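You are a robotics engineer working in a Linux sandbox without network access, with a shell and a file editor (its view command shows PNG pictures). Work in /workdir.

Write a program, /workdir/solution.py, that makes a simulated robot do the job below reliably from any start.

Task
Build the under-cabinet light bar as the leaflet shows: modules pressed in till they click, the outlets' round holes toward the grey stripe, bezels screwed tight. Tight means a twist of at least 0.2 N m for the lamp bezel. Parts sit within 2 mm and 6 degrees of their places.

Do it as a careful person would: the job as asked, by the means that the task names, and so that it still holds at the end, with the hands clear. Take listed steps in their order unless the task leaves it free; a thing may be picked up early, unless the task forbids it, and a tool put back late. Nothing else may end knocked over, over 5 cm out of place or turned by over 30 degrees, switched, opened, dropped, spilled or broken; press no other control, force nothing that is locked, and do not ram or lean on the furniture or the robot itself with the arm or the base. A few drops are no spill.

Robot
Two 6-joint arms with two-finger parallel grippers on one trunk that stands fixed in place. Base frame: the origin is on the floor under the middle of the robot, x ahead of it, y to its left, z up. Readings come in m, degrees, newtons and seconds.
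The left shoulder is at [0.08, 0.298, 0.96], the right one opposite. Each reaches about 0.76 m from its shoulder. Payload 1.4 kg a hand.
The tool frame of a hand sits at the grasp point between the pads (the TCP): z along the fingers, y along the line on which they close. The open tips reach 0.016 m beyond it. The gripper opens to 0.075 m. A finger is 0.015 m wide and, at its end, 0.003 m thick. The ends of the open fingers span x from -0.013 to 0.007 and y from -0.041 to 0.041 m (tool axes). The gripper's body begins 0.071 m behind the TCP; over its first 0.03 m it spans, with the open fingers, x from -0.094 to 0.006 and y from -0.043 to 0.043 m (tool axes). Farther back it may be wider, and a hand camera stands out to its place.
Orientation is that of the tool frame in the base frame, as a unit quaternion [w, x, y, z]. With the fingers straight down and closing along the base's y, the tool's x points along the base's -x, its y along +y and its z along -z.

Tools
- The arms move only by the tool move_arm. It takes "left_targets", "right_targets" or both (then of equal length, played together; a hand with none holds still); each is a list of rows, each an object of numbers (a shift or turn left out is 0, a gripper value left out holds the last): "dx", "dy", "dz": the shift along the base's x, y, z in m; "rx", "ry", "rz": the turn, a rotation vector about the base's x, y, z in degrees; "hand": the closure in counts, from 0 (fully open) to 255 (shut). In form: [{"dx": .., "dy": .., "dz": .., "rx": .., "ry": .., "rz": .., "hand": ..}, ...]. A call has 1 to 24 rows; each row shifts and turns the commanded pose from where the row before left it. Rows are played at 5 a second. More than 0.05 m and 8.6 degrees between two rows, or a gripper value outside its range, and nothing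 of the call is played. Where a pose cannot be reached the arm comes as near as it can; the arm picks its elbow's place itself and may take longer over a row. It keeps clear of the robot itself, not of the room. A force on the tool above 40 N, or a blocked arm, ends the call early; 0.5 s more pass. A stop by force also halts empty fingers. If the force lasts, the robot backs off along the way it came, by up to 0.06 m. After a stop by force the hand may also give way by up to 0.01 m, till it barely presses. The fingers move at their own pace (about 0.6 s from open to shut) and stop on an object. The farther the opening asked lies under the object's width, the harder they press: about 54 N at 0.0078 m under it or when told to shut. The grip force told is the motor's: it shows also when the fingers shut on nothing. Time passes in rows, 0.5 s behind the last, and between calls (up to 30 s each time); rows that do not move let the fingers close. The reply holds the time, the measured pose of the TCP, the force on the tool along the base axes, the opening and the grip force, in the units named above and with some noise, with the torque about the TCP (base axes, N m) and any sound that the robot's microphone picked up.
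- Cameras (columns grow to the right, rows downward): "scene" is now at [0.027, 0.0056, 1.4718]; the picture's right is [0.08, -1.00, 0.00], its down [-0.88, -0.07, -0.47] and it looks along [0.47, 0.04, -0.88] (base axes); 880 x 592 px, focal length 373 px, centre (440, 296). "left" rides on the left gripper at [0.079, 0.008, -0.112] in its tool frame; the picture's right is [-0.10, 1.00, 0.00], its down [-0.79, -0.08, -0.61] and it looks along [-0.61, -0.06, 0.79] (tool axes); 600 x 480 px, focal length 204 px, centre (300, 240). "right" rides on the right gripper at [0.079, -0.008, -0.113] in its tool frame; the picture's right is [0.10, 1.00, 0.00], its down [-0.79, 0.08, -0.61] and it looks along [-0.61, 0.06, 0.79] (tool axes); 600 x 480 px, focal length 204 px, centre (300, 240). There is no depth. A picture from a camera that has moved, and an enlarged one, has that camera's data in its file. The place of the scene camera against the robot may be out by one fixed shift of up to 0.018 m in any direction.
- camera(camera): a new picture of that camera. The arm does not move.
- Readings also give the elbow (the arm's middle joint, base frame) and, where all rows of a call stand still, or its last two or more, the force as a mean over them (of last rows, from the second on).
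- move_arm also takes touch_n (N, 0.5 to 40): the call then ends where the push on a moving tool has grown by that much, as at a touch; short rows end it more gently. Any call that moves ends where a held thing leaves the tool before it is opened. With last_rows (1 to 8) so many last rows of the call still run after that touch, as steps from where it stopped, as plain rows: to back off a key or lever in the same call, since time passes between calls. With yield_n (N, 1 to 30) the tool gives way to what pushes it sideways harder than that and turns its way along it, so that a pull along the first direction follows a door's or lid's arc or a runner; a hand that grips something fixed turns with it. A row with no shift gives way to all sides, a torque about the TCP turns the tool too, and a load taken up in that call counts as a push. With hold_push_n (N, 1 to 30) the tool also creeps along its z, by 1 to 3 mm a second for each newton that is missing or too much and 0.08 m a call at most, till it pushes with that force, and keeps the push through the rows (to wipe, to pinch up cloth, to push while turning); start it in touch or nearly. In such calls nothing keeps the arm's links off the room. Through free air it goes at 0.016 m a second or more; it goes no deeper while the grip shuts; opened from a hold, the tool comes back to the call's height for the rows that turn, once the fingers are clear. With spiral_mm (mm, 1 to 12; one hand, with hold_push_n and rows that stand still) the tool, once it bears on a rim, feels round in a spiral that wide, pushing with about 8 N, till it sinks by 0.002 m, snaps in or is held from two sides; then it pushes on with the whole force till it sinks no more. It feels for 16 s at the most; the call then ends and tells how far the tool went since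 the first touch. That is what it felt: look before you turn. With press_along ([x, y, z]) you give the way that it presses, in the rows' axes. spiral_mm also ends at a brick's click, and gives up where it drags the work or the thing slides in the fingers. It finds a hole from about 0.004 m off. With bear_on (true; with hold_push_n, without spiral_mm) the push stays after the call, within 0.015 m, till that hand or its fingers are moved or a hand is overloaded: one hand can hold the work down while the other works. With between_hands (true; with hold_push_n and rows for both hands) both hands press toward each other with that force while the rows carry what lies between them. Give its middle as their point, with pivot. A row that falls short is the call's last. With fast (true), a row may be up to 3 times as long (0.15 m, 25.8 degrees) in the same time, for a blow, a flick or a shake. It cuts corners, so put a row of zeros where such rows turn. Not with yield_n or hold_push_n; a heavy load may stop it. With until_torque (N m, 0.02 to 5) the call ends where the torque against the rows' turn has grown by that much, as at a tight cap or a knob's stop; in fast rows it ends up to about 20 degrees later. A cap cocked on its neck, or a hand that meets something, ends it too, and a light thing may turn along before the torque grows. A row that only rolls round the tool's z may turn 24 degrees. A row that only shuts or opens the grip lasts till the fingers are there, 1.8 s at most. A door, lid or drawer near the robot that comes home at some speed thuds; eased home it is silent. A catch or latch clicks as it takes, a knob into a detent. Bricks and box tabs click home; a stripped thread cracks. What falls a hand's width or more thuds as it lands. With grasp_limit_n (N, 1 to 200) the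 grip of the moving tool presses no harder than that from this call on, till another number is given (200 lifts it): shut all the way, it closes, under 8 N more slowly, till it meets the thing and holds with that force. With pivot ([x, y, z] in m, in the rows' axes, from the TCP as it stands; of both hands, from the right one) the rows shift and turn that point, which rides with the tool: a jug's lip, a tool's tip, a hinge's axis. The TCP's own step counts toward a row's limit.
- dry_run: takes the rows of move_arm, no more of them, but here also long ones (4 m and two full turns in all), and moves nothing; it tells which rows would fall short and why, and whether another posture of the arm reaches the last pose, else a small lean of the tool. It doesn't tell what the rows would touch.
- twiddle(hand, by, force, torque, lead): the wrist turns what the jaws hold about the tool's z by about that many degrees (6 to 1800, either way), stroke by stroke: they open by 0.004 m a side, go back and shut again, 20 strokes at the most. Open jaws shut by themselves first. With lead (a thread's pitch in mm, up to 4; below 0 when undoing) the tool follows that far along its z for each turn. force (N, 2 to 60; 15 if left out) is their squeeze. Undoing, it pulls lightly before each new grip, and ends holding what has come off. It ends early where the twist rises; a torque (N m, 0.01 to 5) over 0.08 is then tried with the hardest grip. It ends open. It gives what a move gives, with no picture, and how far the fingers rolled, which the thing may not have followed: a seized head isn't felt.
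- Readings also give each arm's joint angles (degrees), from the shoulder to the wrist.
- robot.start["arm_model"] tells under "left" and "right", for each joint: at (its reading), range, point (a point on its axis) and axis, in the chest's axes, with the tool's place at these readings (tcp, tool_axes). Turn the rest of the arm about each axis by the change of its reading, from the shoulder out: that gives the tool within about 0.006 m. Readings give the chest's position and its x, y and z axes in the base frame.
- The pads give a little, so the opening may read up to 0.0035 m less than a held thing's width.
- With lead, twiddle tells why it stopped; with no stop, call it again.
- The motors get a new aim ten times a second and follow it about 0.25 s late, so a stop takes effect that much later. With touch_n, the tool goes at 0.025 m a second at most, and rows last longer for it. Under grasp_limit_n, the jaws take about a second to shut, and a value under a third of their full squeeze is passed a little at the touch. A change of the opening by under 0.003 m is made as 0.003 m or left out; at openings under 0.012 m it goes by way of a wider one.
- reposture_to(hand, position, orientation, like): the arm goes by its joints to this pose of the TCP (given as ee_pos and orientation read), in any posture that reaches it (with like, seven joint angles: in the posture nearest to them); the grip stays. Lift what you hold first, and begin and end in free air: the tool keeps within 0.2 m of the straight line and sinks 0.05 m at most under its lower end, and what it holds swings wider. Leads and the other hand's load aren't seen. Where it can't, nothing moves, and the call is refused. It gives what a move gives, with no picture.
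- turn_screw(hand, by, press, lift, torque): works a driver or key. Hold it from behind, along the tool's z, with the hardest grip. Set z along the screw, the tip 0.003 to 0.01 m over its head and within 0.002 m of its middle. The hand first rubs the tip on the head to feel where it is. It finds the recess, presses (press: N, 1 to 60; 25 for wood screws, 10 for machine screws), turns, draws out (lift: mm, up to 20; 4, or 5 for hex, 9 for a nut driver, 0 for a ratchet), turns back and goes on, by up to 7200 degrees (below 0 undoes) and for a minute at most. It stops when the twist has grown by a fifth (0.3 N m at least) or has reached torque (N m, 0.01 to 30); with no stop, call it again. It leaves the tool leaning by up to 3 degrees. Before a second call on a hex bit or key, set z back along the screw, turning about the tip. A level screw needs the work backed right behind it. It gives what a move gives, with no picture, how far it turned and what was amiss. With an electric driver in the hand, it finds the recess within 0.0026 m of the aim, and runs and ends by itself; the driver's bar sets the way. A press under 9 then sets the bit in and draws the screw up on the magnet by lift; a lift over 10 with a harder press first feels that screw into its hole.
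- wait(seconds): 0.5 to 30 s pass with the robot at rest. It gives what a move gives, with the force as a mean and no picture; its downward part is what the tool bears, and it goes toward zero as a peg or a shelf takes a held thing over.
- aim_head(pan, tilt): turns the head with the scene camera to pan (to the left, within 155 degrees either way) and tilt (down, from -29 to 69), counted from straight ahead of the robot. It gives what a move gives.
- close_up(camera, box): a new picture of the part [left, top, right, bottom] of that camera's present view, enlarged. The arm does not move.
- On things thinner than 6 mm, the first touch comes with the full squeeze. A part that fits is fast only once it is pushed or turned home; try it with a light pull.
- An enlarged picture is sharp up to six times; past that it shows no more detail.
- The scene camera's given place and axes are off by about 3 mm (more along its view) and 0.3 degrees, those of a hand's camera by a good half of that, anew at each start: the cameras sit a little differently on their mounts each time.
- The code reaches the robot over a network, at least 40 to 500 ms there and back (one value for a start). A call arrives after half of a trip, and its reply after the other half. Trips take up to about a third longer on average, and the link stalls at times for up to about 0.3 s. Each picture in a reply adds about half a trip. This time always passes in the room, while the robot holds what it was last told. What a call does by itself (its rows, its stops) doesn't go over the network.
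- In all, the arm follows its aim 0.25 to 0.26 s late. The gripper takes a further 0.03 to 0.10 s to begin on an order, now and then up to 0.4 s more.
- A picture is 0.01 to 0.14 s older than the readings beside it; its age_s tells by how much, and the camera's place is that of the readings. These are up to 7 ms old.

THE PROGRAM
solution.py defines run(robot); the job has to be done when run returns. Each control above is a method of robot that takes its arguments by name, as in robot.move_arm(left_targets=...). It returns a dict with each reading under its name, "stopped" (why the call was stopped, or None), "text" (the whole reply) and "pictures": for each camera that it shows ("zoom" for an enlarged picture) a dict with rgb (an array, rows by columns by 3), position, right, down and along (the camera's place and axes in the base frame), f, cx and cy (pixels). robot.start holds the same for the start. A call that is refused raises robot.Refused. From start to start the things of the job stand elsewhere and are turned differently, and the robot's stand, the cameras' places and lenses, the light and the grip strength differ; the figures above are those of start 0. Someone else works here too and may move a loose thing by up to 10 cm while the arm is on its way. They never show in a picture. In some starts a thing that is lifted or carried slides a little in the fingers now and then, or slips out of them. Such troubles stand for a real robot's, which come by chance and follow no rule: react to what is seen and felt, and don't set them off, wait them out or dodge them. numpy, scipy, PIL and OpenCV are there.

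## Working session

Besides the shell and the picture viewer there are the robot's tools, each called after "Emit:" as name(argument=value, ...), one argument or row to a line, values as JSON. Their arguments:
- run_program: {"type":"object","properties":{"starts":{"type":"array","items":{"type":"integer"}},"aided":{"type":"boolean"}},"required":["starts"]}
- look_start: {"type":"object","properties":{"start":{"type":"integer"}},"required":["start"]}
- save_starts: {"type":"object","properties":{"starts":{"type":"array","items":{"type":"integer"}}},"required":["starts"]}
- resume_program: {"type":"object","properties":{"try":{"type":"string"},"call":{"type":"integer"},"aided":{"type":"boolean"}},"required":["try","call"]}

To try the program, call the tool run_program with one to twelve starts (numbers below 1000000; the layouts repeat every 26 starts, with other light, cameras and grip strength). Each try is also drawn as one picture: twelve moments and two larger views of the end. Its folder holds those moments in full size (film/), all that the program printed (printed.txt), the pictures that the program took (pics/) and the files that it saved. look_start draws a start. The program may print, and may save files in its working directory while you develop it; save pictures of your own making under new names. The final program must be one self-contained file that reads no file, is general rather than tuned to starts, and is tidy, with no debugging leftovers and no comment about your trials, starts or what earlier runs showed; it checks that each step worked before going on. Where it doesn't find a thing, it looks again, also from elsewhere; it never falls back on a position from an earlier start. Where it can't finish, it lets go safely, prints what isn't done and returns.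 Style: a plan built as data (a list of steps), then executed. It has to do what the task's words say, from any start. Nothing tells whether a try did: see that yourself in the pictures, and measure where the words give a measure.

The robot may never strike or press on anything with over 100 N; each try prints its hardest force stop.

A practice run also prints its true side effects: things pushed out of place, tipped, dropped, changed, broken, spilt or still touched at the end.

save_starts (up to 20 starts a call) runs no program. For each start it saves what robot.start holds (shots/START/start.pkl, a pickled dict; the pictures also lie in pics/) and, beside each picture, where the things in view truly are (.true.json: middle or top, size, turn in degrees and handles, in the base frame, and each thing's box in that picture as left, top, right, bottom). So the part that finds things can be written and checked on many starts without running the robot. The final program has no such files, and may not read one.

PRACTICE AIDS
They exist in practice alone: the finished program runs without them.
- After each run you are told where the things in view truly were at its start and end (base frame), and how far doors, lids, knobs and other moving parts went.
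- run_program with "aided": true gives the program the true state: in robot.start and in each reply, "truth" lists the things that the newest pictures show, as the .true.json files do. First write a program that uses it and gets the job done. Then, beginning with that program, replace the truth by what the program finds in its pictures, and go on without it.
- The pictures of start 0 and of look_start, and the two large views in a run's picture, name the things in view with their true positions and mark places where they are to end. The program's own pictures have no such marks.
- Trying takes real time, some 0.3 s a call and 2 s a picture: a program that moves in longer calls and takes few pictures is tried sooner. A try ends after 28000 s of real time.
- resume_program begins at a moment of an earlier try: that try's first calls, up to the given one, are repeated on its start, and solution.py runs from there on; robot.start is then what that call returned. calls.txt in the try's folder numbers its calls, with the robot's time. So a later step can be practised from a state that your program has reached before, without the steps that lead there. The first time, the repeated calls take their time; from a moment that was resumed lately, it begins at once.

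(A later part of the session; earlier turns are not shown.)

```bash
cd /workdir; awk '$1>=94 && $1<=118 || $1>=518 && $1<=664 || /^[a-z]/' runs/051_start43/out.txt | grep -v "settle\|  look 0.[6-9]\|bear\|sunk" | cut -c1-330 | sed -n 1,75p; cat src/f_survey.py | sed -n 1,12p; sed -n 43,310p src/f_survey.py
```

```text
  94   swept to [ 1.   0.7 -1.7  0.8 -0.3 -0.2] [9.1, 3.7, -2.6]
 104   set down [ 2.8 -0.5  1.5 -0.3 -0.2  0. ]
 116 head: bar 0.92 0.92 [574.4 -31.1  -0. ] [574.4 -31.1  -0. ]
 116 survey 18 cover(306,23) cover(394,-360) outlet(581,-351) outlet(691,-265) usb(498,-353) switch(429,-268) lamp(342,116) lamp(430,163) lamp(730,208) reflector(430,10) reflector(510,243) reflector(839,571)! lens(326,-65) lens(422,-164) lens(457,-75) bezel(774,-335) bezel(711,50) bezel(711,135)
 116 far reflector [839.7 571.1] 1013.0001200954796 0 [0, 0]
 116 far bezel [ 774.  -335.8] 12.851982117439519 0 [178, 158]
 116 choose cover [306.2  23.8 -80. ] right [  1.6  36.  180.   54.    0.    0. ]
left end cover: done
right end cover: done
first outlet: done
second outlet: done
 520   sits [ 0.8 -0.1 -0.4 -0.1  0.3  0. ]
switch: done
 520 CKPT 6 t=820
 520 ===== left lamp
 520 gather reflector [838.7 571.1] 1013.0000858721671 1013.0000858721671
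 529   examine reflector [838.7 571.1   0. ] 0.00 0.23 -20.9
 529   examine reflector [812.7 574.6 180. ] 0.13 0.23 -20.8
left lamp: matmul: Input operand 0 does not have enough dimensions (has 0, gufunc core with signature (n?,k),(k,m?)->(n?,m?) requires 1)
 529 CKPT t1 t=841
 540 head: bar 0.88 0.88 [574.3 -30.5   0. ] [574.3 -30.5   0. ]
 540 survey 12 lamp(342,116) lamp(430,164) lamp(730,208) reflector(430,11) reflector(510,243) reflector(840,571)! lens(326,-65) lens(456,-74) lens(422,-163) bezel(750,-296) bezel(669,75) bezel(711,135)
 540 ===== left lamp
 540 gather reflector [840.1 571.5] 1013.000085933628 1013.000085933628
 545   examine reflector [840.1 571.5   0. ] 0.00 0.24 -18.7
 545   examine reflector [840.1 549.  180. ] 0.15 0.22 -22.3
left lamp: matmul: Input operand 0 does not have enough dimensions (has 0, gufunc core with signature (n?,k),(k,m?)->(n?,m?) requires 1)
 545 CKPT t2 t=873
 556 head: bar 0.88 0.88 [574.3 -30.5   0. ] [574.3 -30.5   0. ]
 556 survey 12 lamp(342,116) lamp(430,164) lamp(730,208) reflector(430,11) reflector(510,243) reflector(839,571)! lens(456,-74) lens(326,-65) lens(422,-163) bezel(750,-296) bezel(669,75) bezel(711,135)
 556 ===== left lamp
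 556 gather reflector [839.7 571.1] 1013.0000883717161 1013.0000883717161
 561   examine reflector [839.7 571.1   0. ] 0.00 0.21 -26.1
 561   examine reflector [833.7 550.1 180. ] 0.29 0.23 -21.5
 561   examine reflector on its side [820.9 571.4  77. ] 0.17 0.28 -7.6
 561   examine reflector upside down [834.2 550.1 180. ] 0.28 0.22 -16.2
 563   look 0.33 [0. 0. 0. 0. 0. 0.] bar 0.00 [574.3 -30.5   0. ]
left lamp: the reflector isn't where it was
 563 CKPT t3 t=906
 574 head: bar 0.88 0.88 [574.3 -30.5   0. ] [574.3 -30.5   0. ]
 574 survey 12 lamp(342,116) lamp(430,164) lamp(730,208) reflector(430,11) reflector(510,243) reflector(839,571)! lens(456,-74) lens(326,-64) lens(422,-163) bezel(750,-296) bezel(669,75) bezel(711,135)
 574 ===== left lamp
 574 gather reflector [839.7 571.1] 1013.0000881206214 1013.0000881206214
 579   examine reflector [839.7 571.1   0. ] 0.00 0.24 -19.1
 579   examine reflector [845.7 572.1 180. ] 0.18 0.22 -23.1
 579   examine reflector on its side [834.  555.3  63.5] 0.17 0.22 -15.1
 579   examine reflector upside down [846.2 573.1 180. ] 0.25 0.24 -14.0
 581   look 0.23 [0. 0. 0. 0. 0. 0.] bar 0.00 [574.3 -30.5   0. ]
left lamp: the reflector isn't where it was
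 581 CKPT t4 t=937
 592 head: bar 0.88 0.88 [574.3 -30.5   0. ] [574.3 -30.5   0. ]
 592 survey 12 lamp(430,164) lamp(342,116) lamp(730,208) reflector(430,11) reflector(510,243) reflector(839,571)! lens(326,-64) lens(456,-74) lens(422,-163) bezel(750,-296) bezel(669,75) bezel(711,135)
 592 ===== left lamp
 592 gather reflector [839.7 571.1] 1013.0000879302193 1013.0000879302193
 597   examine reflector [839.7 571.1   0. ] 0.00 0.22 -24.1
 597   examine reflector [839.7 545.1 180. ] 0.31 0.27 -12.6
 597   examine reflector on its side [828.1 586.7  71. ] 0.24 0.24 -12.5
 597   examine reflector upside down [839.7 553.1 180. ] 0.23 0.19 -20.7
 599   look 0.28 [0. 0. 0. 0. 0. 0.] bar 0.00 [574.3 -30.5   0. ]
left lamp: the reflector isn't where it was
 599 CKPT t5 t=968
 610 head: bar 0.88 0.88 [574.3 -30.5   0. ] [574.3 -30.5   0. ]
 610 survey 12 lamp(430,164) lamp(342,116) lamp(730,208) reflector(430,11) reflector(510,243) reflector(839,571)! lens(326,-64) lens(456,-74) lens(422,-163) bezel(750,-296) bezel(669,75) bezel(711,135)
 610 ===== left lamp
 610 gather reflector [839.7 571.1] 1013.0000877860019 1013.0000877860019
 615   examine reflector [839.7 571.1   0. ] 0.00 0.37 6.6
 615   examine reflector [859.2 575.6 180. ] 0.32 0.72 80.2
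 615   examine reflector on its side [849.2 596.   66. ] 0.22 0.27 -8.8
 615   examine reflector upside down [859.7 575.6 180. ] 0.38 0.69 78.7
 617   look 0.26 [0. 0. 0. 0. 0. 0.] bar 0.00 [574.3 -30.5   0. ]
left lamp: the reflector isn't where it was
 617 CKPT t6 t=1000
 628 head: bar 0.88 0.88 [574.3 -30.5   0. ] [574.3 -30.5   0. ]
 628 survey 12 lamp(430,164) lamp(342,116) lamp(730,208) reflector(430,11) reflector(510,243) reflector(839,571)! lens(326,-65) lens(456,-74) lens(422,-163) bezel(750,-296) bezel(669,75) bezel(711,135)
 628 ===== left lamp
# ---------------------------------------------------------------- the table seen from the head

AREA_X, AREA_Y = (0.16, 0.86), (-0.60, 0.60)
MAP_SCALE = 1400
OUTLINES = [("lens", 10.05, 180, ("lamp", "reflector", "lens")), ("bezel", 39, 180, ("bezel",)),
            ("outlet", 32.05, 7.5, ("outlet",)), ("cover", 29.9, 5, ("cover",))]
LEAST_MATCH = {"lamp": 0.55, "reflector": 0.38, "lens": 0.65, "bezel": 0.47, "outlet": 0.42, "cover": 0.45}
HALF_TURN = upright(0, 0, 0, 180)


class Part:
    """A loose part. Its form is its kind when it is upright, else the way in which it has fallen.

def overhead(pictures, camera_pose):
    """The head's pictures joined into one that looks straight down from the same eye."""
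    eye, axes = camera_pose[:3, 3], np.array([[0.0, -1, 0], [-1, 0, 0], [0, 0, -1]])
    f, centre = MAP_SCALE * (eye[2] - TABLE_Z), MAP_SCALE * np.array([AREA_Y[1] - eye[1], AREA_X[1] - eye[0]])
    size = tuple(int(MAP_SCALE * np.ptp(span)) for span in (AREA_Y, AREA_X))
    rgb = np.zeros((size[1], size[0], 3), np.uint8)

    def lens(focal, middle):
        return np.array([[focal, 0, middle[0] - 0.5], [0, focal, middle[1] - 0.5], [0, 0, 1]])

    for picture in pictures:
        warp = lens(picture.f, picture.centre) @ camera_pose[:3, :3].T @ axes @ np.linalg.inv(lens(f, centre))
        cv2.warpPerspective(picture.rgb, warp, size, rgb, cv2.INTER_LINEAR | cv2.WARP_INVERSE_MAP,
                            cv2.BORDER_TRANSPARENT)
    return Picture("map", {"rgb": rgb, "f": f, "cx": centre[0], "cy": centre[1], "position": eye,
                           "right": axes[:, 0], "down": axes[:, 1], "along": axes[:, 2]})


def search_outline(view, samples, height, yaws, count):
    """The best upright poses anywhere on the table for level edges at one height."""
    field = cv2.resize(cv2.GaussianBlur(view.field(), (0, 0), 1.0), None, fx=0.5, fy=0.5,
                       interpolation=cv2.INTER_AREA)
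    eye = view.read[:3, 3]
    scale = view.f / (eye[2] - height) / 2
    scores = []
    for yaw in yaws:
        points, tangents = ((samples[:, k:k + 3] @ turn(2, yaw).T)[:, 1::-1] * -1 for k in (0, 3))
        pixels = np.rint(points * scale).astype(int)
        half = abs(pixels).max(0)
        template = np.zeros((2 * half[1] + 1, 2 * half[0] + 1, 4), np.float32)
        code = edge_code(np.c_[tangents[:, 1], -tangents[:, 0]], samples[:, 9]) / len(samples)
        np.add.at(template, tuple((pixels + half).T[::-1]), code)
        padded = cv2.copyMakeBorder(field, half[1], half[1], half[0], half[0], cv2.BORDER_CONSTANT)
        scores.append(cv2.matchTemplate(padded, template, cv2.TM_CCORR))
    scores = np.array(scores)
    best = scores.max(0)
    found = []
    for row, column in peaks(best, count, 15):
        y, x = eye[1::-1] - (np.array([column, row]) + 0.5 - view.centre / 2) / scale
        found.append((best[row, column], x, y, yaws[scores[:, row, column].argmax()]))
    return found


def slide(view, edges, pose, span):
    """The pose moved along its y to where the edges (camera axes) suit the picture best."""
    steps = np.arange(-span, span + 1)[:, None] * MM * pose[:3, 1]
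    return shifted(pose, steps[shift_scores(view, edges, steps @ view.read[:3, :3]).argmax()])


def find_bar(view, built, about=0.0):
    """The housing's pose, turned about so: found by its level edges, and lengthwise by those that run across."""
    level = built.samples[(abs(built.samples[:, 2]) < 7 * MM) & (built.samples[:, 9] != 0)]
    yaw = search_outline(view, level, BAR_Z, about + np.arange(-60, 61, 3), 1)[0][3]
    _, x, y, yaw = search_outline(view, level, BAR_Z, yaw + np.arange(-2, 2.1), 1)[0]
    pose = upright(x, y, BAR_Z, yaw)
    seen = inverse(view.read) @ pose
    edges = visible_edges(view, built, seen)
    return slide(view, edges[abs(edges[:, 3:6] @ seen[:3, 1]) < 0.7], pose, 0 if built is BAR else 80)


def match_shape(view, shape, x, y, yaws, span, blockers, step=1):
    """Score and pose of the best fit of a whole shape that lies on the table with its middle near a place."""
    back, origin = inverse(view.read), frame(shape.middle * (-1, -1, 0))
    steps = np.arange(-span, span + 0.1, step) * MM
    shifts = np.array([(a, b, 0) for a in steps for b in steps])
    best = (0.0, None)
    for yaw in yaws:
        pose = upright(x, y, TABLE_Z, yaw) @ origin
        edges = visible_edges(view, shape, back @ pose, blockers)
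        if len(edges) > 40:
            scores = shift_scores(view, edges, shifts @ back[:3, :3].T)
            if scores.max() > best[0]:
                best = (float(scores.max()), shifted(pose, shifts[scores.argmax()]))
    return best


def match_forms(view, kind, x, y, span, blockers):
    """Score and best fit for each way in which such a part can lie near a place."""
    for form in [kind] + [name for name, fall in FALLS.items() if fall.kind == kind]:
        shape = WHOLE.get(form, SHAPES[form])
        even = kind in ROUND and abs(shape.rest[2, 2]) > 0.99
        _, pose = match_shape(view, shape, x, y, [180] if even else np.arange(0, 360, 7.5), span, blockers, 1.5)
        if pose is not None:
            yaws = [180] if even else yaw_of(pose) + np.arange(-6, 7, 2)
            score, pose = match_shape(view, shape, *apply(pose, shape.middle)[:2], yaws, 2, blockers, 0.5)
            yield score, Part(form, pose, 0)


def colours(picture, pose, points):
    """Colours at points (mm) of a thing whose pose is given in the camera's axes."""
    return picture.sample(picture.project(apply(pose, np.array(points, float) * MM))[None])[0]


def ring(radius, z):
    return [(radius * math.cos(a), radius * math.sin(a), z) for a in np.arange(12) * np.pi / 6]


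def patch(x, y, z, count=5):
    return list(itertools.product(*(np.linspace(np.min(v), np.max(v), count if np.ptp(v) else 1) for v in (x, y, z))))


def tint(rgb, table):
    """Brightness, warmth and greenness of colours against the table's."""
    red, green, blue = np.moveaxis(np.log(np.asarray(rgb, np.float32) + 4) - np.log(table + 4), -1, 0)
    return (red + green + blue) / 3, red - blue, green - (red + blue) / 2


def colour_fits(kind, shade):
    """Whether a thing's colours, given by shade for points on it, suit this kind."""
    def grey(points, darkest):
        light, warmth, green = np.median(shade(points), 1)
        return light > darkest and warmth < -0.2 and abs(green) < 0.12

    if kind == "bezel":
        return np.median(shade(ring(8, 39))[0]) < np.median(shade(ring(21, 39))[0]) - 0.6
    if kind == "cover":
        return grey(patch((-35, 35), (-3, 3), 30), -0.8)
    if kind == "outlet":
        return grey(patch((-17, 17), (-12, 12), 32, 2) + patch(0, (-14, 14), 32, 2), -1.2)
    z = 18 if kind == "lamp" else 12
    light, _, green = shade(patch((-9, 9), (-9, 9), z, 9))
    yellow = np.percentile(green, 92) - np.percentile(green, 10) > 0.1 and np.median(light) > 0
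    even = np.ptp(np.percentile(np.r_[light, shade(ring(14, 11))[0]], (8, 92))) < 0.25 and np.median(light) > 0.1
    if kind == "lamp":
        return yellow and grey(ring(15, 15.6), -0.2)
    if kind == "lens":
        return even and not yellow and grey(ring(14, 11), 0.1)
    return not even and not yellow and np.median(shade(ring(17.8, 10.9))[1]) < -0.1


def module_kind(shade, eye):
    """Which module it is; eye is the camera's place in the module's axes."""
    if np.median(shade(patch((-9, 9), (-6, 6), 35))[2]) < -0.12:
        return "switch"
    if abs(eye[0]) > abs(eye[1]):
        side = patch(math.copysign(21, eye[0]), (-12, 12), 26.5)
    else:
        side = patch((-15, 15), math.copysign(17.5, eye[1]), 26.5)
    light = np.median(shade(side)[0]) + np.median(shade(patch((-17, 17), (-12, 12), 32, 2))[0])
    return "outlet" if light > 0.48 else "usb"


def slot_sense(picture, pose, eye):
    """Which way a cover faces, by whether the slot's two edges show on its near side."""
    bands = [np.log(colours(picture, pose, patch(x, math.copysign(7.75, eye[1]), (3, 19))) + 6)
             for x in ((-17.5, -15.5), (-10, -8), (8, 10), (15.5, 17.5))]
    contrast = min(np.percentile(abs(a - b).max(1), 65) for a, b in (bands[:2], bands[2:]))
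    slot = np.clip((contrast - 0.15) * 10, -1, 1) * np.clip(abs(eye[1]) * 6 - 0.8, 0, 1)
    return -np.sign(eye[1]) * slot * (1 if slot > 0 else np.clip(abs(unit(eye[:2])[1]) * 4 - 2.2, 0, 1))


def seam_sense(picture, pose, eye):
    """Which way a cover faces, by the seam on its near end: that lies toward its closed side."""
    across = np.linspace(-3.5, 3.5, 29)
    face = colours(picture, pose, [(math.copysign(40, eye[0]), y, z) for z in range(6, 21) for y in across])
    profile = np.log(face.mean(1) + 6).reshape(-1, len(across)).mean(0)
    ridge = abs(2 * profile[3:-3] - profile[:-6] - profile[6:])
    behind, ahead = ridge[:8].max(), ridge[-8:].max()
    return 3 * (ahead - behind) / (ahead + behind + 0.08) * np.clip(abs(eye[0]) * 5 - 1, 0, 1)


def facing(kind, picture, pose):
    """Above 0 if an outlet's hole or a cover's slot is where its shape has it, below 0 if opposite."""
    if kind == "outlet":
        ahead, behind = (np.sort(colours(picture, pose, patch((6.5 * s, 10 * s), (-1.5, 1.5), 32)).mean(1))[12]
                         for s in (1, -1))
        return float((behind - ahead) / (max(ahead, behind) + 5))
    if kind == "cover":
        eye = unit(inverse(pose)[:3, 3] - (0, 0, 15 * MM))
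        return float(slot_sense(picture, pose, eye) + (seam_sense(picture, pose, eye) if picture.hand else 0))
    return 1.0


def yaw_by_stripe(view, bar):
    """The housing's yaw at which its x points away from the grey stripe."""
    yaw = wrap(yaw_of(bar), 180)
    seen = inverse(view.read) @ upright(*bar[:3, 3], yaw)
    side = [np.median(colours(view, seen, patch(-40, (-200, 200), z, 40))) for z in range(-22, -7)]
    return yaw if min(side) < 0.8 * np.median(side) else yaw + 180


def table_colour(view, bar):
    seen = inverse(view.read) @ frame(bar[:3, 3])
    for depth in (-60, 250):
        found = colours(view, seen, patch((-300, depth), (-BAR_END, BAR_END), -33, 20))
        if found.any(1).mean() > 0.5:
            break
    return np.median(found[found.any(1)], 0)


def find_parts(view, bar):
    """Every upright part on the table, the clearest first."""
    back, table = inverse(view.read), table_colour(view, bar)
    blockers = [(BAR, back @ bar, 1 * MM)]
    found = []
    for outline, height, step, kinds in OUTLINES:
        samples = SHAPES[outline].samples
        top = samples[(abs(samples[:, 2] - height * MM) < 0.2 * MM) & (samples[:, 5] == 0)]
        places = search_outline(view, top, TABLE_Z + height * MM, np.arange(0, 180, step), 30)
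        for (score, x, y, yaw), kind in itertools.product(places, kinds):
            if score < 0.3 or (abs(apply(inverse(bar), (x, y, 0))[:2]) < (45 * MM, (BAR_END + 16) * MM)).all():
                continue
            yaws = [0] if kind in ROUND else yaw + step * np.array([-0.35, 0, 0.35])
            score, pose = match_shape(view, SHAPES[kind], x, y, yaws, 5 if kind == "lamp" else 3, blockers)

            def shade(points):
                return np.array(tint(colours(view, back @ pose, points), table))

            if score > LEAST_MATCH[kind] and colour_fits(kind, shade):
                name = module_kind(shade, inverse(back @ pose)[:3, 3]) if kind == "outlet" else kind
                if name == "usb" and abs(facing("outlet", view, back @ pose)) > 0.5:
                    name = "outlet"
                found.append((score, Part(name, pose, facing(name, view, back @ pose))))
    parts = []
    for _, part in sorted(found, key=lambda entry: -entry[0]):
        if not any(part.near(other, 33 * MM) for other in parts):
            parts.append(part)
    return parts


def blank(image, view, shape, pose, border):
    """Wipes a thing's outline, and so many pixels round it, off an image that matches the view."""
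    outline = cv2.convexHull(view.project(apply(inverse(view.read) @ pose, shape.corners)).astype(np.int32))
    cv2.fillConvexPoly(image, outline, 0)
    cv2.polylines(image, [outline], True, 0, 2 * border)


def find_strays(view, kind, things, expected):
    """Parts of a kind, lying in any way, that would account for edges off the known things; the likeliest first."""
    free = np.ones(view.rgb.shape[:2], np.float32)
    for shape, pose in things:
        blank(free, view, shape, pose, 14 if np.ptp(shape.corners) > 0.2 else 4)
    view, eye, found = view.masked(free), view.read[:3, 3], []
    busy = cv2.GaussianBlur((view.field()[..., :2] ** 2).sum(2), (0, 0), 20)
    blockers = [(shape, inverse(view.read) @ pose, 1 * MM) for shape, pose in things[:1]]
    pixels = np.indices(busy.shape) - view.centre[::-1, None, None]
    x, y = eye[:2, None, None] - pixels * (eye[2] - TABLE_Z - 12 * MM) / view.f
    nearness = 1 / (1 + ((x - expected[0]) ** 2 + (y - expected[1]) ** 2) / 0.4 ** 2)
    for spot in map(tuple, peaks(busy * nearness ** 3, 5, 31)):
        options = list(match_forms(view, kind, x[spot], y[spot], 15, blockers))
        log("  stray?", "%d %d busy %.3f" % (x[spot] * 1000, y[spot] * 1000, busy[spot]), *["%s %.2f" % (p.form[len(kind):], s) for s, p in options])  #D
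        score, part = max(options, key=lambda option: option[0], default=(0, None))
        found.append((score * nearness[spot], part))
    return [part for score, part in sorted(found, key=lambda option: -option[0]) if score > 0.3]


def find_clutter(view, bar, parts):
    """Heights of the coloured things that lie on the table, over the overhead picture's pixels."""
    coloured = abs(tint(cv2.GaussianBlur(view.image, (0, 0), 2), table_colour(view, bar))[2]) > 0.1
    coloured[:, ndimage.binary_dilation(coloured.mean(0) > 0.5, iterations=8)] = False
    coloured = cv2.morphologyEx(coloured.astype(np.uint8), cv2.MORPH_OPEN, np.ones((5, 5), np.uint8))
    for part in parts:
        blank(coloured, view, SHAPES[part.form], part.pose, 12)
    return coloured * np.float32(0.016)


def find_leaflet(view, bar):
    """The pose of the leaflet's foot: the nearest long straight edge behind the housing."""
    level = LEAFLET.samples[:, 2] == 0
    lines = [line for line in search_outline(view, LEAFLET.samples[level], TABLE_Z, np.arange(-6, 6.1, 0.5), 60)
             if line[1] > bar[0, 3] + 0.1]
    _, x, y, yaw = min((line for line in lines if line[0] > 0.75 * lines[0][0]), key=lambda line: line[1],
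                       default=(0, AREA_X[1], 0, 0))
    foot, sides = upright(x, y, TABLE_Z, yaw), LEAFLET.samples[~level]
    seen = inverse(view.read) @ foot
    edges = np.c_[apply(seen, sides[:, :3]), sides[:, 3:6] @ seen[:3, :3].T, sides[:, [9, 11]]]
    return slide(view, edges, foot, 200)
```

```bash
cd /workdir; awk '$1>=682 && $1<=790' runs/051_start99/out.txt | cut -c1-260 | head -70; echo ...; grep -n "right lens" runs/051_start99/out.txt | head -4; awk '$1>=1150 && $1<=1215' runs/051_start99/out.txt | cut -c1-260 | tail -32; ls runs/051_start99/fits | awk -F_ '$1>=684 && $1<=752'
```

```text
 684   far 0.77 0.77 jump 0.2
 684   look 0.78 [-1.   0.1 -0.3  0.  -0.2  0.2] bar 0.77 [625.7  20.8  -0.4]
 684   sits [-1.   0.1 -0.3  0.  -0.2  0.2]
 684 CKPT 6 t=1159
 684 ===== left lamp
 684 gather lens [700.2  97.9] 5.573521763119764 1010.0001233260155
 694   look 0.00 [-0. -0. -0.  0.  0.  0.] bar 0.69 [625.8  20.4  -0.4]
 694 CKPT t2 t=1180
 707 head: bar 0.87 0.87 [625.8  19.1  -0.1] [625.9  19.1  -0.1]
 707 survey 12 lamp(542,290) lamp(738,240) lamp(507,215) reflector(465,-120) reflector(482,121) reflector(460,39) lens(480,-210) lens(481,-305) lens(700,97)! bezel(710,-21) bezel(325,199) bezel(426,210)
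 707 ===== left lamp
 707 gather lens [700.2  97.5] 7.58527017053225 1010.0001187045624
 712   examine lens [700.2  97.5   0. ] 0.00 0.79 21.8
 712   examine lens [699.7  97.  180. ] 0.81 0.76 20.5
 712   examine lens on its side [671.9 118.6 133. ] 0.51 0.40 3.1
 712   examine lens upside down [701.2  96.  180. ] 0.67 0.57 13.6
 714   look 0.71 [-0.3  0.3  0.   0.   0.   0. ] bar 0.79 [625.9  19.1  -0.1]
 714   sighted lens [-0.3  0.3  0.   0.   0.   0. ] facing 1.00
 714 gather lens [698.9  97.3] 7.494152659470675 1010.0001080901645
 720   look 0.00 [-0. -0. -0.  0.  0.  0.] bar 0.65 [625.9  19.1  -0.1]
 720 CKPT t3 t=1224
 733 head: bar 0.87 0.87 [625.9  19.1  -0.1] [625.9  19.1  -0.1]
 733 survey 12 lamp(543,290) lamp(738,240) lamp(507,215) reflector(465,-120) reflector(482,121) reflector(460,39) lens(480,-210) lens(481,-305) lens(700,97)! bezel(710,-21) bezel(325,199) bezel(426,210)
 733   stray? 560 37 busy 0.121  0.11  on its side 0.08  upside down 0.08
 733   stray? 711 94 busy 0.078  0.59  on its side 0.44  upside down 0.52
 733   stray? 704 421 busy 0.331  0.18  on its side 0.22  upside down 0.14
 733   stray? 612 386 busy 0.275  0.37  on its side 0.43  upside down 0.35
 733   stray? 559 -42 busy 0.133  0.06  on its side 0.12  upside down 0.09
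 733 survey 0 lamp(543,290) lamp(738,240) lamp(507,215) reflector(465,-120) reflector(482,121) reflector(460,39) lens(480,-210) lens(481,-305) bezel(710,-21) bezel(325,199) bezel(426,210)
 738 survey 6 lamp(543,290) lamp(738,240) lamp(507,215) reflector(465,-120) reflector(482,121) reflector(460,39) lens(480,-210) lens(481,-305) bezel(710,-21) bezel(325,199) bezel(426,210)
 738   stray? 511 100 busy 0.134  0.18  on its side 0.17  upside down 0.19
 738   stray? 608 385 busy 0.266  0.40  on its side 0.34  upside down 0.41
 738   stray? 556 216 busy 0.115  0.23  on its side 0.22  upside down 0.23
 738   stray? 531 385 busy 0.275  0.33  on its side 0.41  upside down 0.32
 738   stray? 575 268 busy 0.107  0.17  on its side 0.24  upside down 0.19
 738 survey 0 lamp(543,290) lamp(738,240) lamp(507,215) reflector(465,-120) reflector(482,121) reflector(460,39) lens(480,-210) lens(481,-305) bezel(710,-21) bezel(325,199) bezel(426,210)
 745 survey 3 lamp(543,290) lamp(738,240) lamp(507,215) reflector(465,-120) reflector(482,121) reflector(460,39) lens(480,-210) lens(481,-305) bezel(710,-21) bezel(325,199) bezel(426,210)
 745   stray? 509 -94 busy 0.121  0.21  on its side 0.18  upside down 0.23
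 745   stray? 482 -2 busy 0.088  0.10  on its side 0.11  upside down 0.11
 745   stray? 448 91 busy 0.084  0.09  on its side 0.13  upside down 0.10
 745   stray? 539 -213 busy 0.159  0.16  on its side 0.39  upside down 0.16
 745   stray? 384 241 busy 0.120  0.07  on its side 0.10  upside down 0.11
 745 survey 0 lamp(543,290) lamp(738,240) lamp(507,215) reflector(465,-120) reflector(482,121) reflector(460,39) lens(480,-210) lens(481,-305) bezel(710,-21) bezel(325,199) bezel(426,210)
 752 survey 9 lamp(543,290) lamp(738,240) lamp(507,215) reflector(465,-120) reflector(482,121) reflector(460,39) lens(480,-210) lens(481,-305) lens(699,97)! bezel(710,-21) bezel(325,199) bezel(426,210)
 752   stray? 563 58 busy 0.147  0.10  on its side 0.18  upside down 0.11
 752   stray? 759 17 busy 0.125  0.21  on its side 0.20  upside down 0.18
 752   stray? 718 32 busy 0.109  0.19  on its side 0.31  upside down 0.17
 752   stray? 563 132 busy 0.128  0.09  on its side 0.16  upside down 0.10
 752   stray? 711 96 busy 0.092  0.66  on its side 0.25  upside down 0.58
 752 survey 1 lamp(543,290) lamp(738,240) lamp(507,215) reflector(465,-120) reflector(482,121) reflector(460,39) lens(480,-210) lens(481,-305) lens on its side(721,40)! bezel(710,-21) bezel(325,199) bezel(426,210)
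 752 ===== left lamp
 752 gather bezel [710.6 -21.2] 17.480844174077827 1012.3666070457172
 757   look 0.90 [-0.8  0.7  0.   0.   0.   0. ] bar 0.73 [625.6  19.3  -0.1]
 757   sighted bezel [-0.8  0.7  0.   0.   0.   0. ] facing 1.00
 757   settle [ 1.5 -1.9 15.6]
 758   settle [ 1.6 -2.6  7.4]
 759   settle [ 0.9 -0.6  4.4]
 761   look 0.00 [-0.8  0.7  0.   0.   0.   0. ]
 761   settle [-0.8  2.6 -3.1]
 763   settle [1.2 2.1 1.5]
 764   shut 0.0
 764 CKPT t4 t=1326
 778 head: bar 0.87 0.87 [625.6  19.3  -0.1] [625.6  19.3  -0.1]
 778 survey 12 lamp(542,291) lamp(507,216) lamp(738,241) reflector(465,-120) reflector(482,121) reflector(459,39) lens(480,-210) lens(481,-306) lens on its side(721,40)! bezel(325,199) bezel(426,210) bezel(709,-27)!
 778 ===== left lamp
 778 gather bezel [709.2 -27.6] 18.962057658439846 1011.3560178001072
 784   examine bezel [709.2 -27.6   0. ] 0.00 0.86 93.8
 784   examine bezel [708.7 -26.6 180. ] 0.79 0.87 94.2
 784   examine bezel on its side [689.1 -47.4  30. ] 0.52 0.18 -4.2
 784   examine bezel upside down [710.7 -27.6 180. ] 0.43 0.54 27.9
...
819:1239 ===== right lens
822:right lens: matmul: Input operand 0 does not have enough dimensions (has 0, gufunc core with signature (n?,k),(k,m?)->(n?,m?) requires 1)
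826:1257 ===== right lens
835:right lens: the lens is out of reach
1157 choose lens [ 481.7 -306.2    0. ] right [ 8.7 54.   0.   0.   0.   0. ]
1166   look 0.89 [-1.5 -0.8  0.   0.   0.   0. ] bar 0.88 [626.   18.6  -0. ]
1166   sighted lens [-1.5 -0.8  0.   0.   0.   0. ] facing 1.00
1166   settle [ 4.9  2.5 14.1]
1167   settle [ 1.5  1.3 -0.6]
1169   look 0.91 [-1.6 -0.7  0.   0.   0.   0. ]
1169   settle [-0.7 -1.3 -1.8]
1171   settle [-1.4 -1.4 -1.7]
1173   settle [ 0.5 -1.1  2.4]
1174   settle [ 1.2 -1.1  2.3]
1175   shut 37.2
1177   look 0.91 [-0.8 -0.4 -1.1  0.   0.2 -0. ]
1177   mount cost 1018.4 of 9.7 held [-2.   0.4 -2.4  0.  -0.5 -0.1]
1181   look 0.88 [-0.8 -0.4 -1.1 -0.1  0.2 -0. ]
1185   set down [-1.4  0.   2.6  0.1 -0.1 -0.3]
1186 choose lens [305.1  26.9  49.7] left [  4.7  54.  260.   42.    0.    0. ]
1194   look 0.73 [-0.8 -1.5  0.   0.   0.   0. ] bar 0.85 [625.9  18.6  -0.1]
1194   sighted lens [-0.8 -1.5  0.   0.   0.   0. ] facing 1.00
1194   settle [-3.5  0.3 15.2]
1195   settle [-2.1 -0.1  0.3]
1197   look 0.73 [-0.8 -1.4  0.   0.   0.   0. ]
1197   settle [1.5 0.5 2. ]
1198   settle [-0.   0.2  0.9]
1199   shut 37.8
1201   look 0.83 [-0.1  0.2  1.7 -1.8  0.6  0. ]
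1201   mount cost 5.2 of 14.9 held [ 1.  -0.   1.6 -0.3  1.9  0.1]
1206   look 0.74 [-0.   0.5  1.8 -1.7  0.5  0. ] bar 0.85 [626.3  18.8   0.1]
1207   look 0.80 [-0.4  0.1  0.3  0.  -0.   0. ]
1207   beneath reflector 0.80 yellow 0.33 [-0.4  0.1  0.3  0.  -0.  -0. ]
1210   look 0.73 [-0.   0.4  1.8 -1.7  0.5  0. ] bar 0.88 [626.9  18.7   0.1]
1210   settle [ 0.2 -1.3 17.3]
1211   settle [ 0.6 -0.8  2.3]
0684_look.jpg
0694_look.jpg
0707_survey.jpg
0714_look.jpg
0720_look.jpg
0733_survey.jpg
0738_survey.jpg
0745_survey.jpg
0752_survey.jpg
```

```bash
cd /workdir; ls; ls src dev; wc -l src/*
```

```text
__pycache__
dev
pics
runs
shots
solution.py
src
start0
dev:
__pycache__
brief.sh
build.py
cal.py
calib.py
cells.pkl
dbg.py
exp.py
fit0.py
gauge.pkl
layouts.pkl
lc.py
lib.py
load.py
mk_cells.py
rebuild.py
replay.py
rooms.pkl
sheet.py
show.sh
solution_045.py
src_032
src_034
src_036
src_037
src_038
src_040
src_042
src_043
src_044
src_045
src_049
src_051
states.pkl
stats.py
sub.py
t_count.py
t_cover.py
t_exam.py
t_findbar.py
t_gather.py
t_marks.py
t_moves.py
t_plan.py
t_reach.py
t_refit.py
t_rooms.py
t_spare.py
t_stripe.py
t_survey.py
t_sweep.py
t_turn.py
topple.py

src:
a_geometry.py
b_shapes.py
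c_vision.py
d_tracker.py
e_arm.py
f_survey.py
g_planner.py
h_bench.py
i_handler.py
j_fitter.py
k_main.py
   171 src/a_geometry.py
   354 src/b_shapes.py
   110 src/c_vision.py
   240 src/d_tracker.py
   213 src/e_arm.py
   310 src/f_survey.py
   357 src/g_planner.py
   215 src/h_bench.py
   351 src/i_handler.py
   358 src/j_fitter.py
   163 src/k_main.py
  2842 total
```

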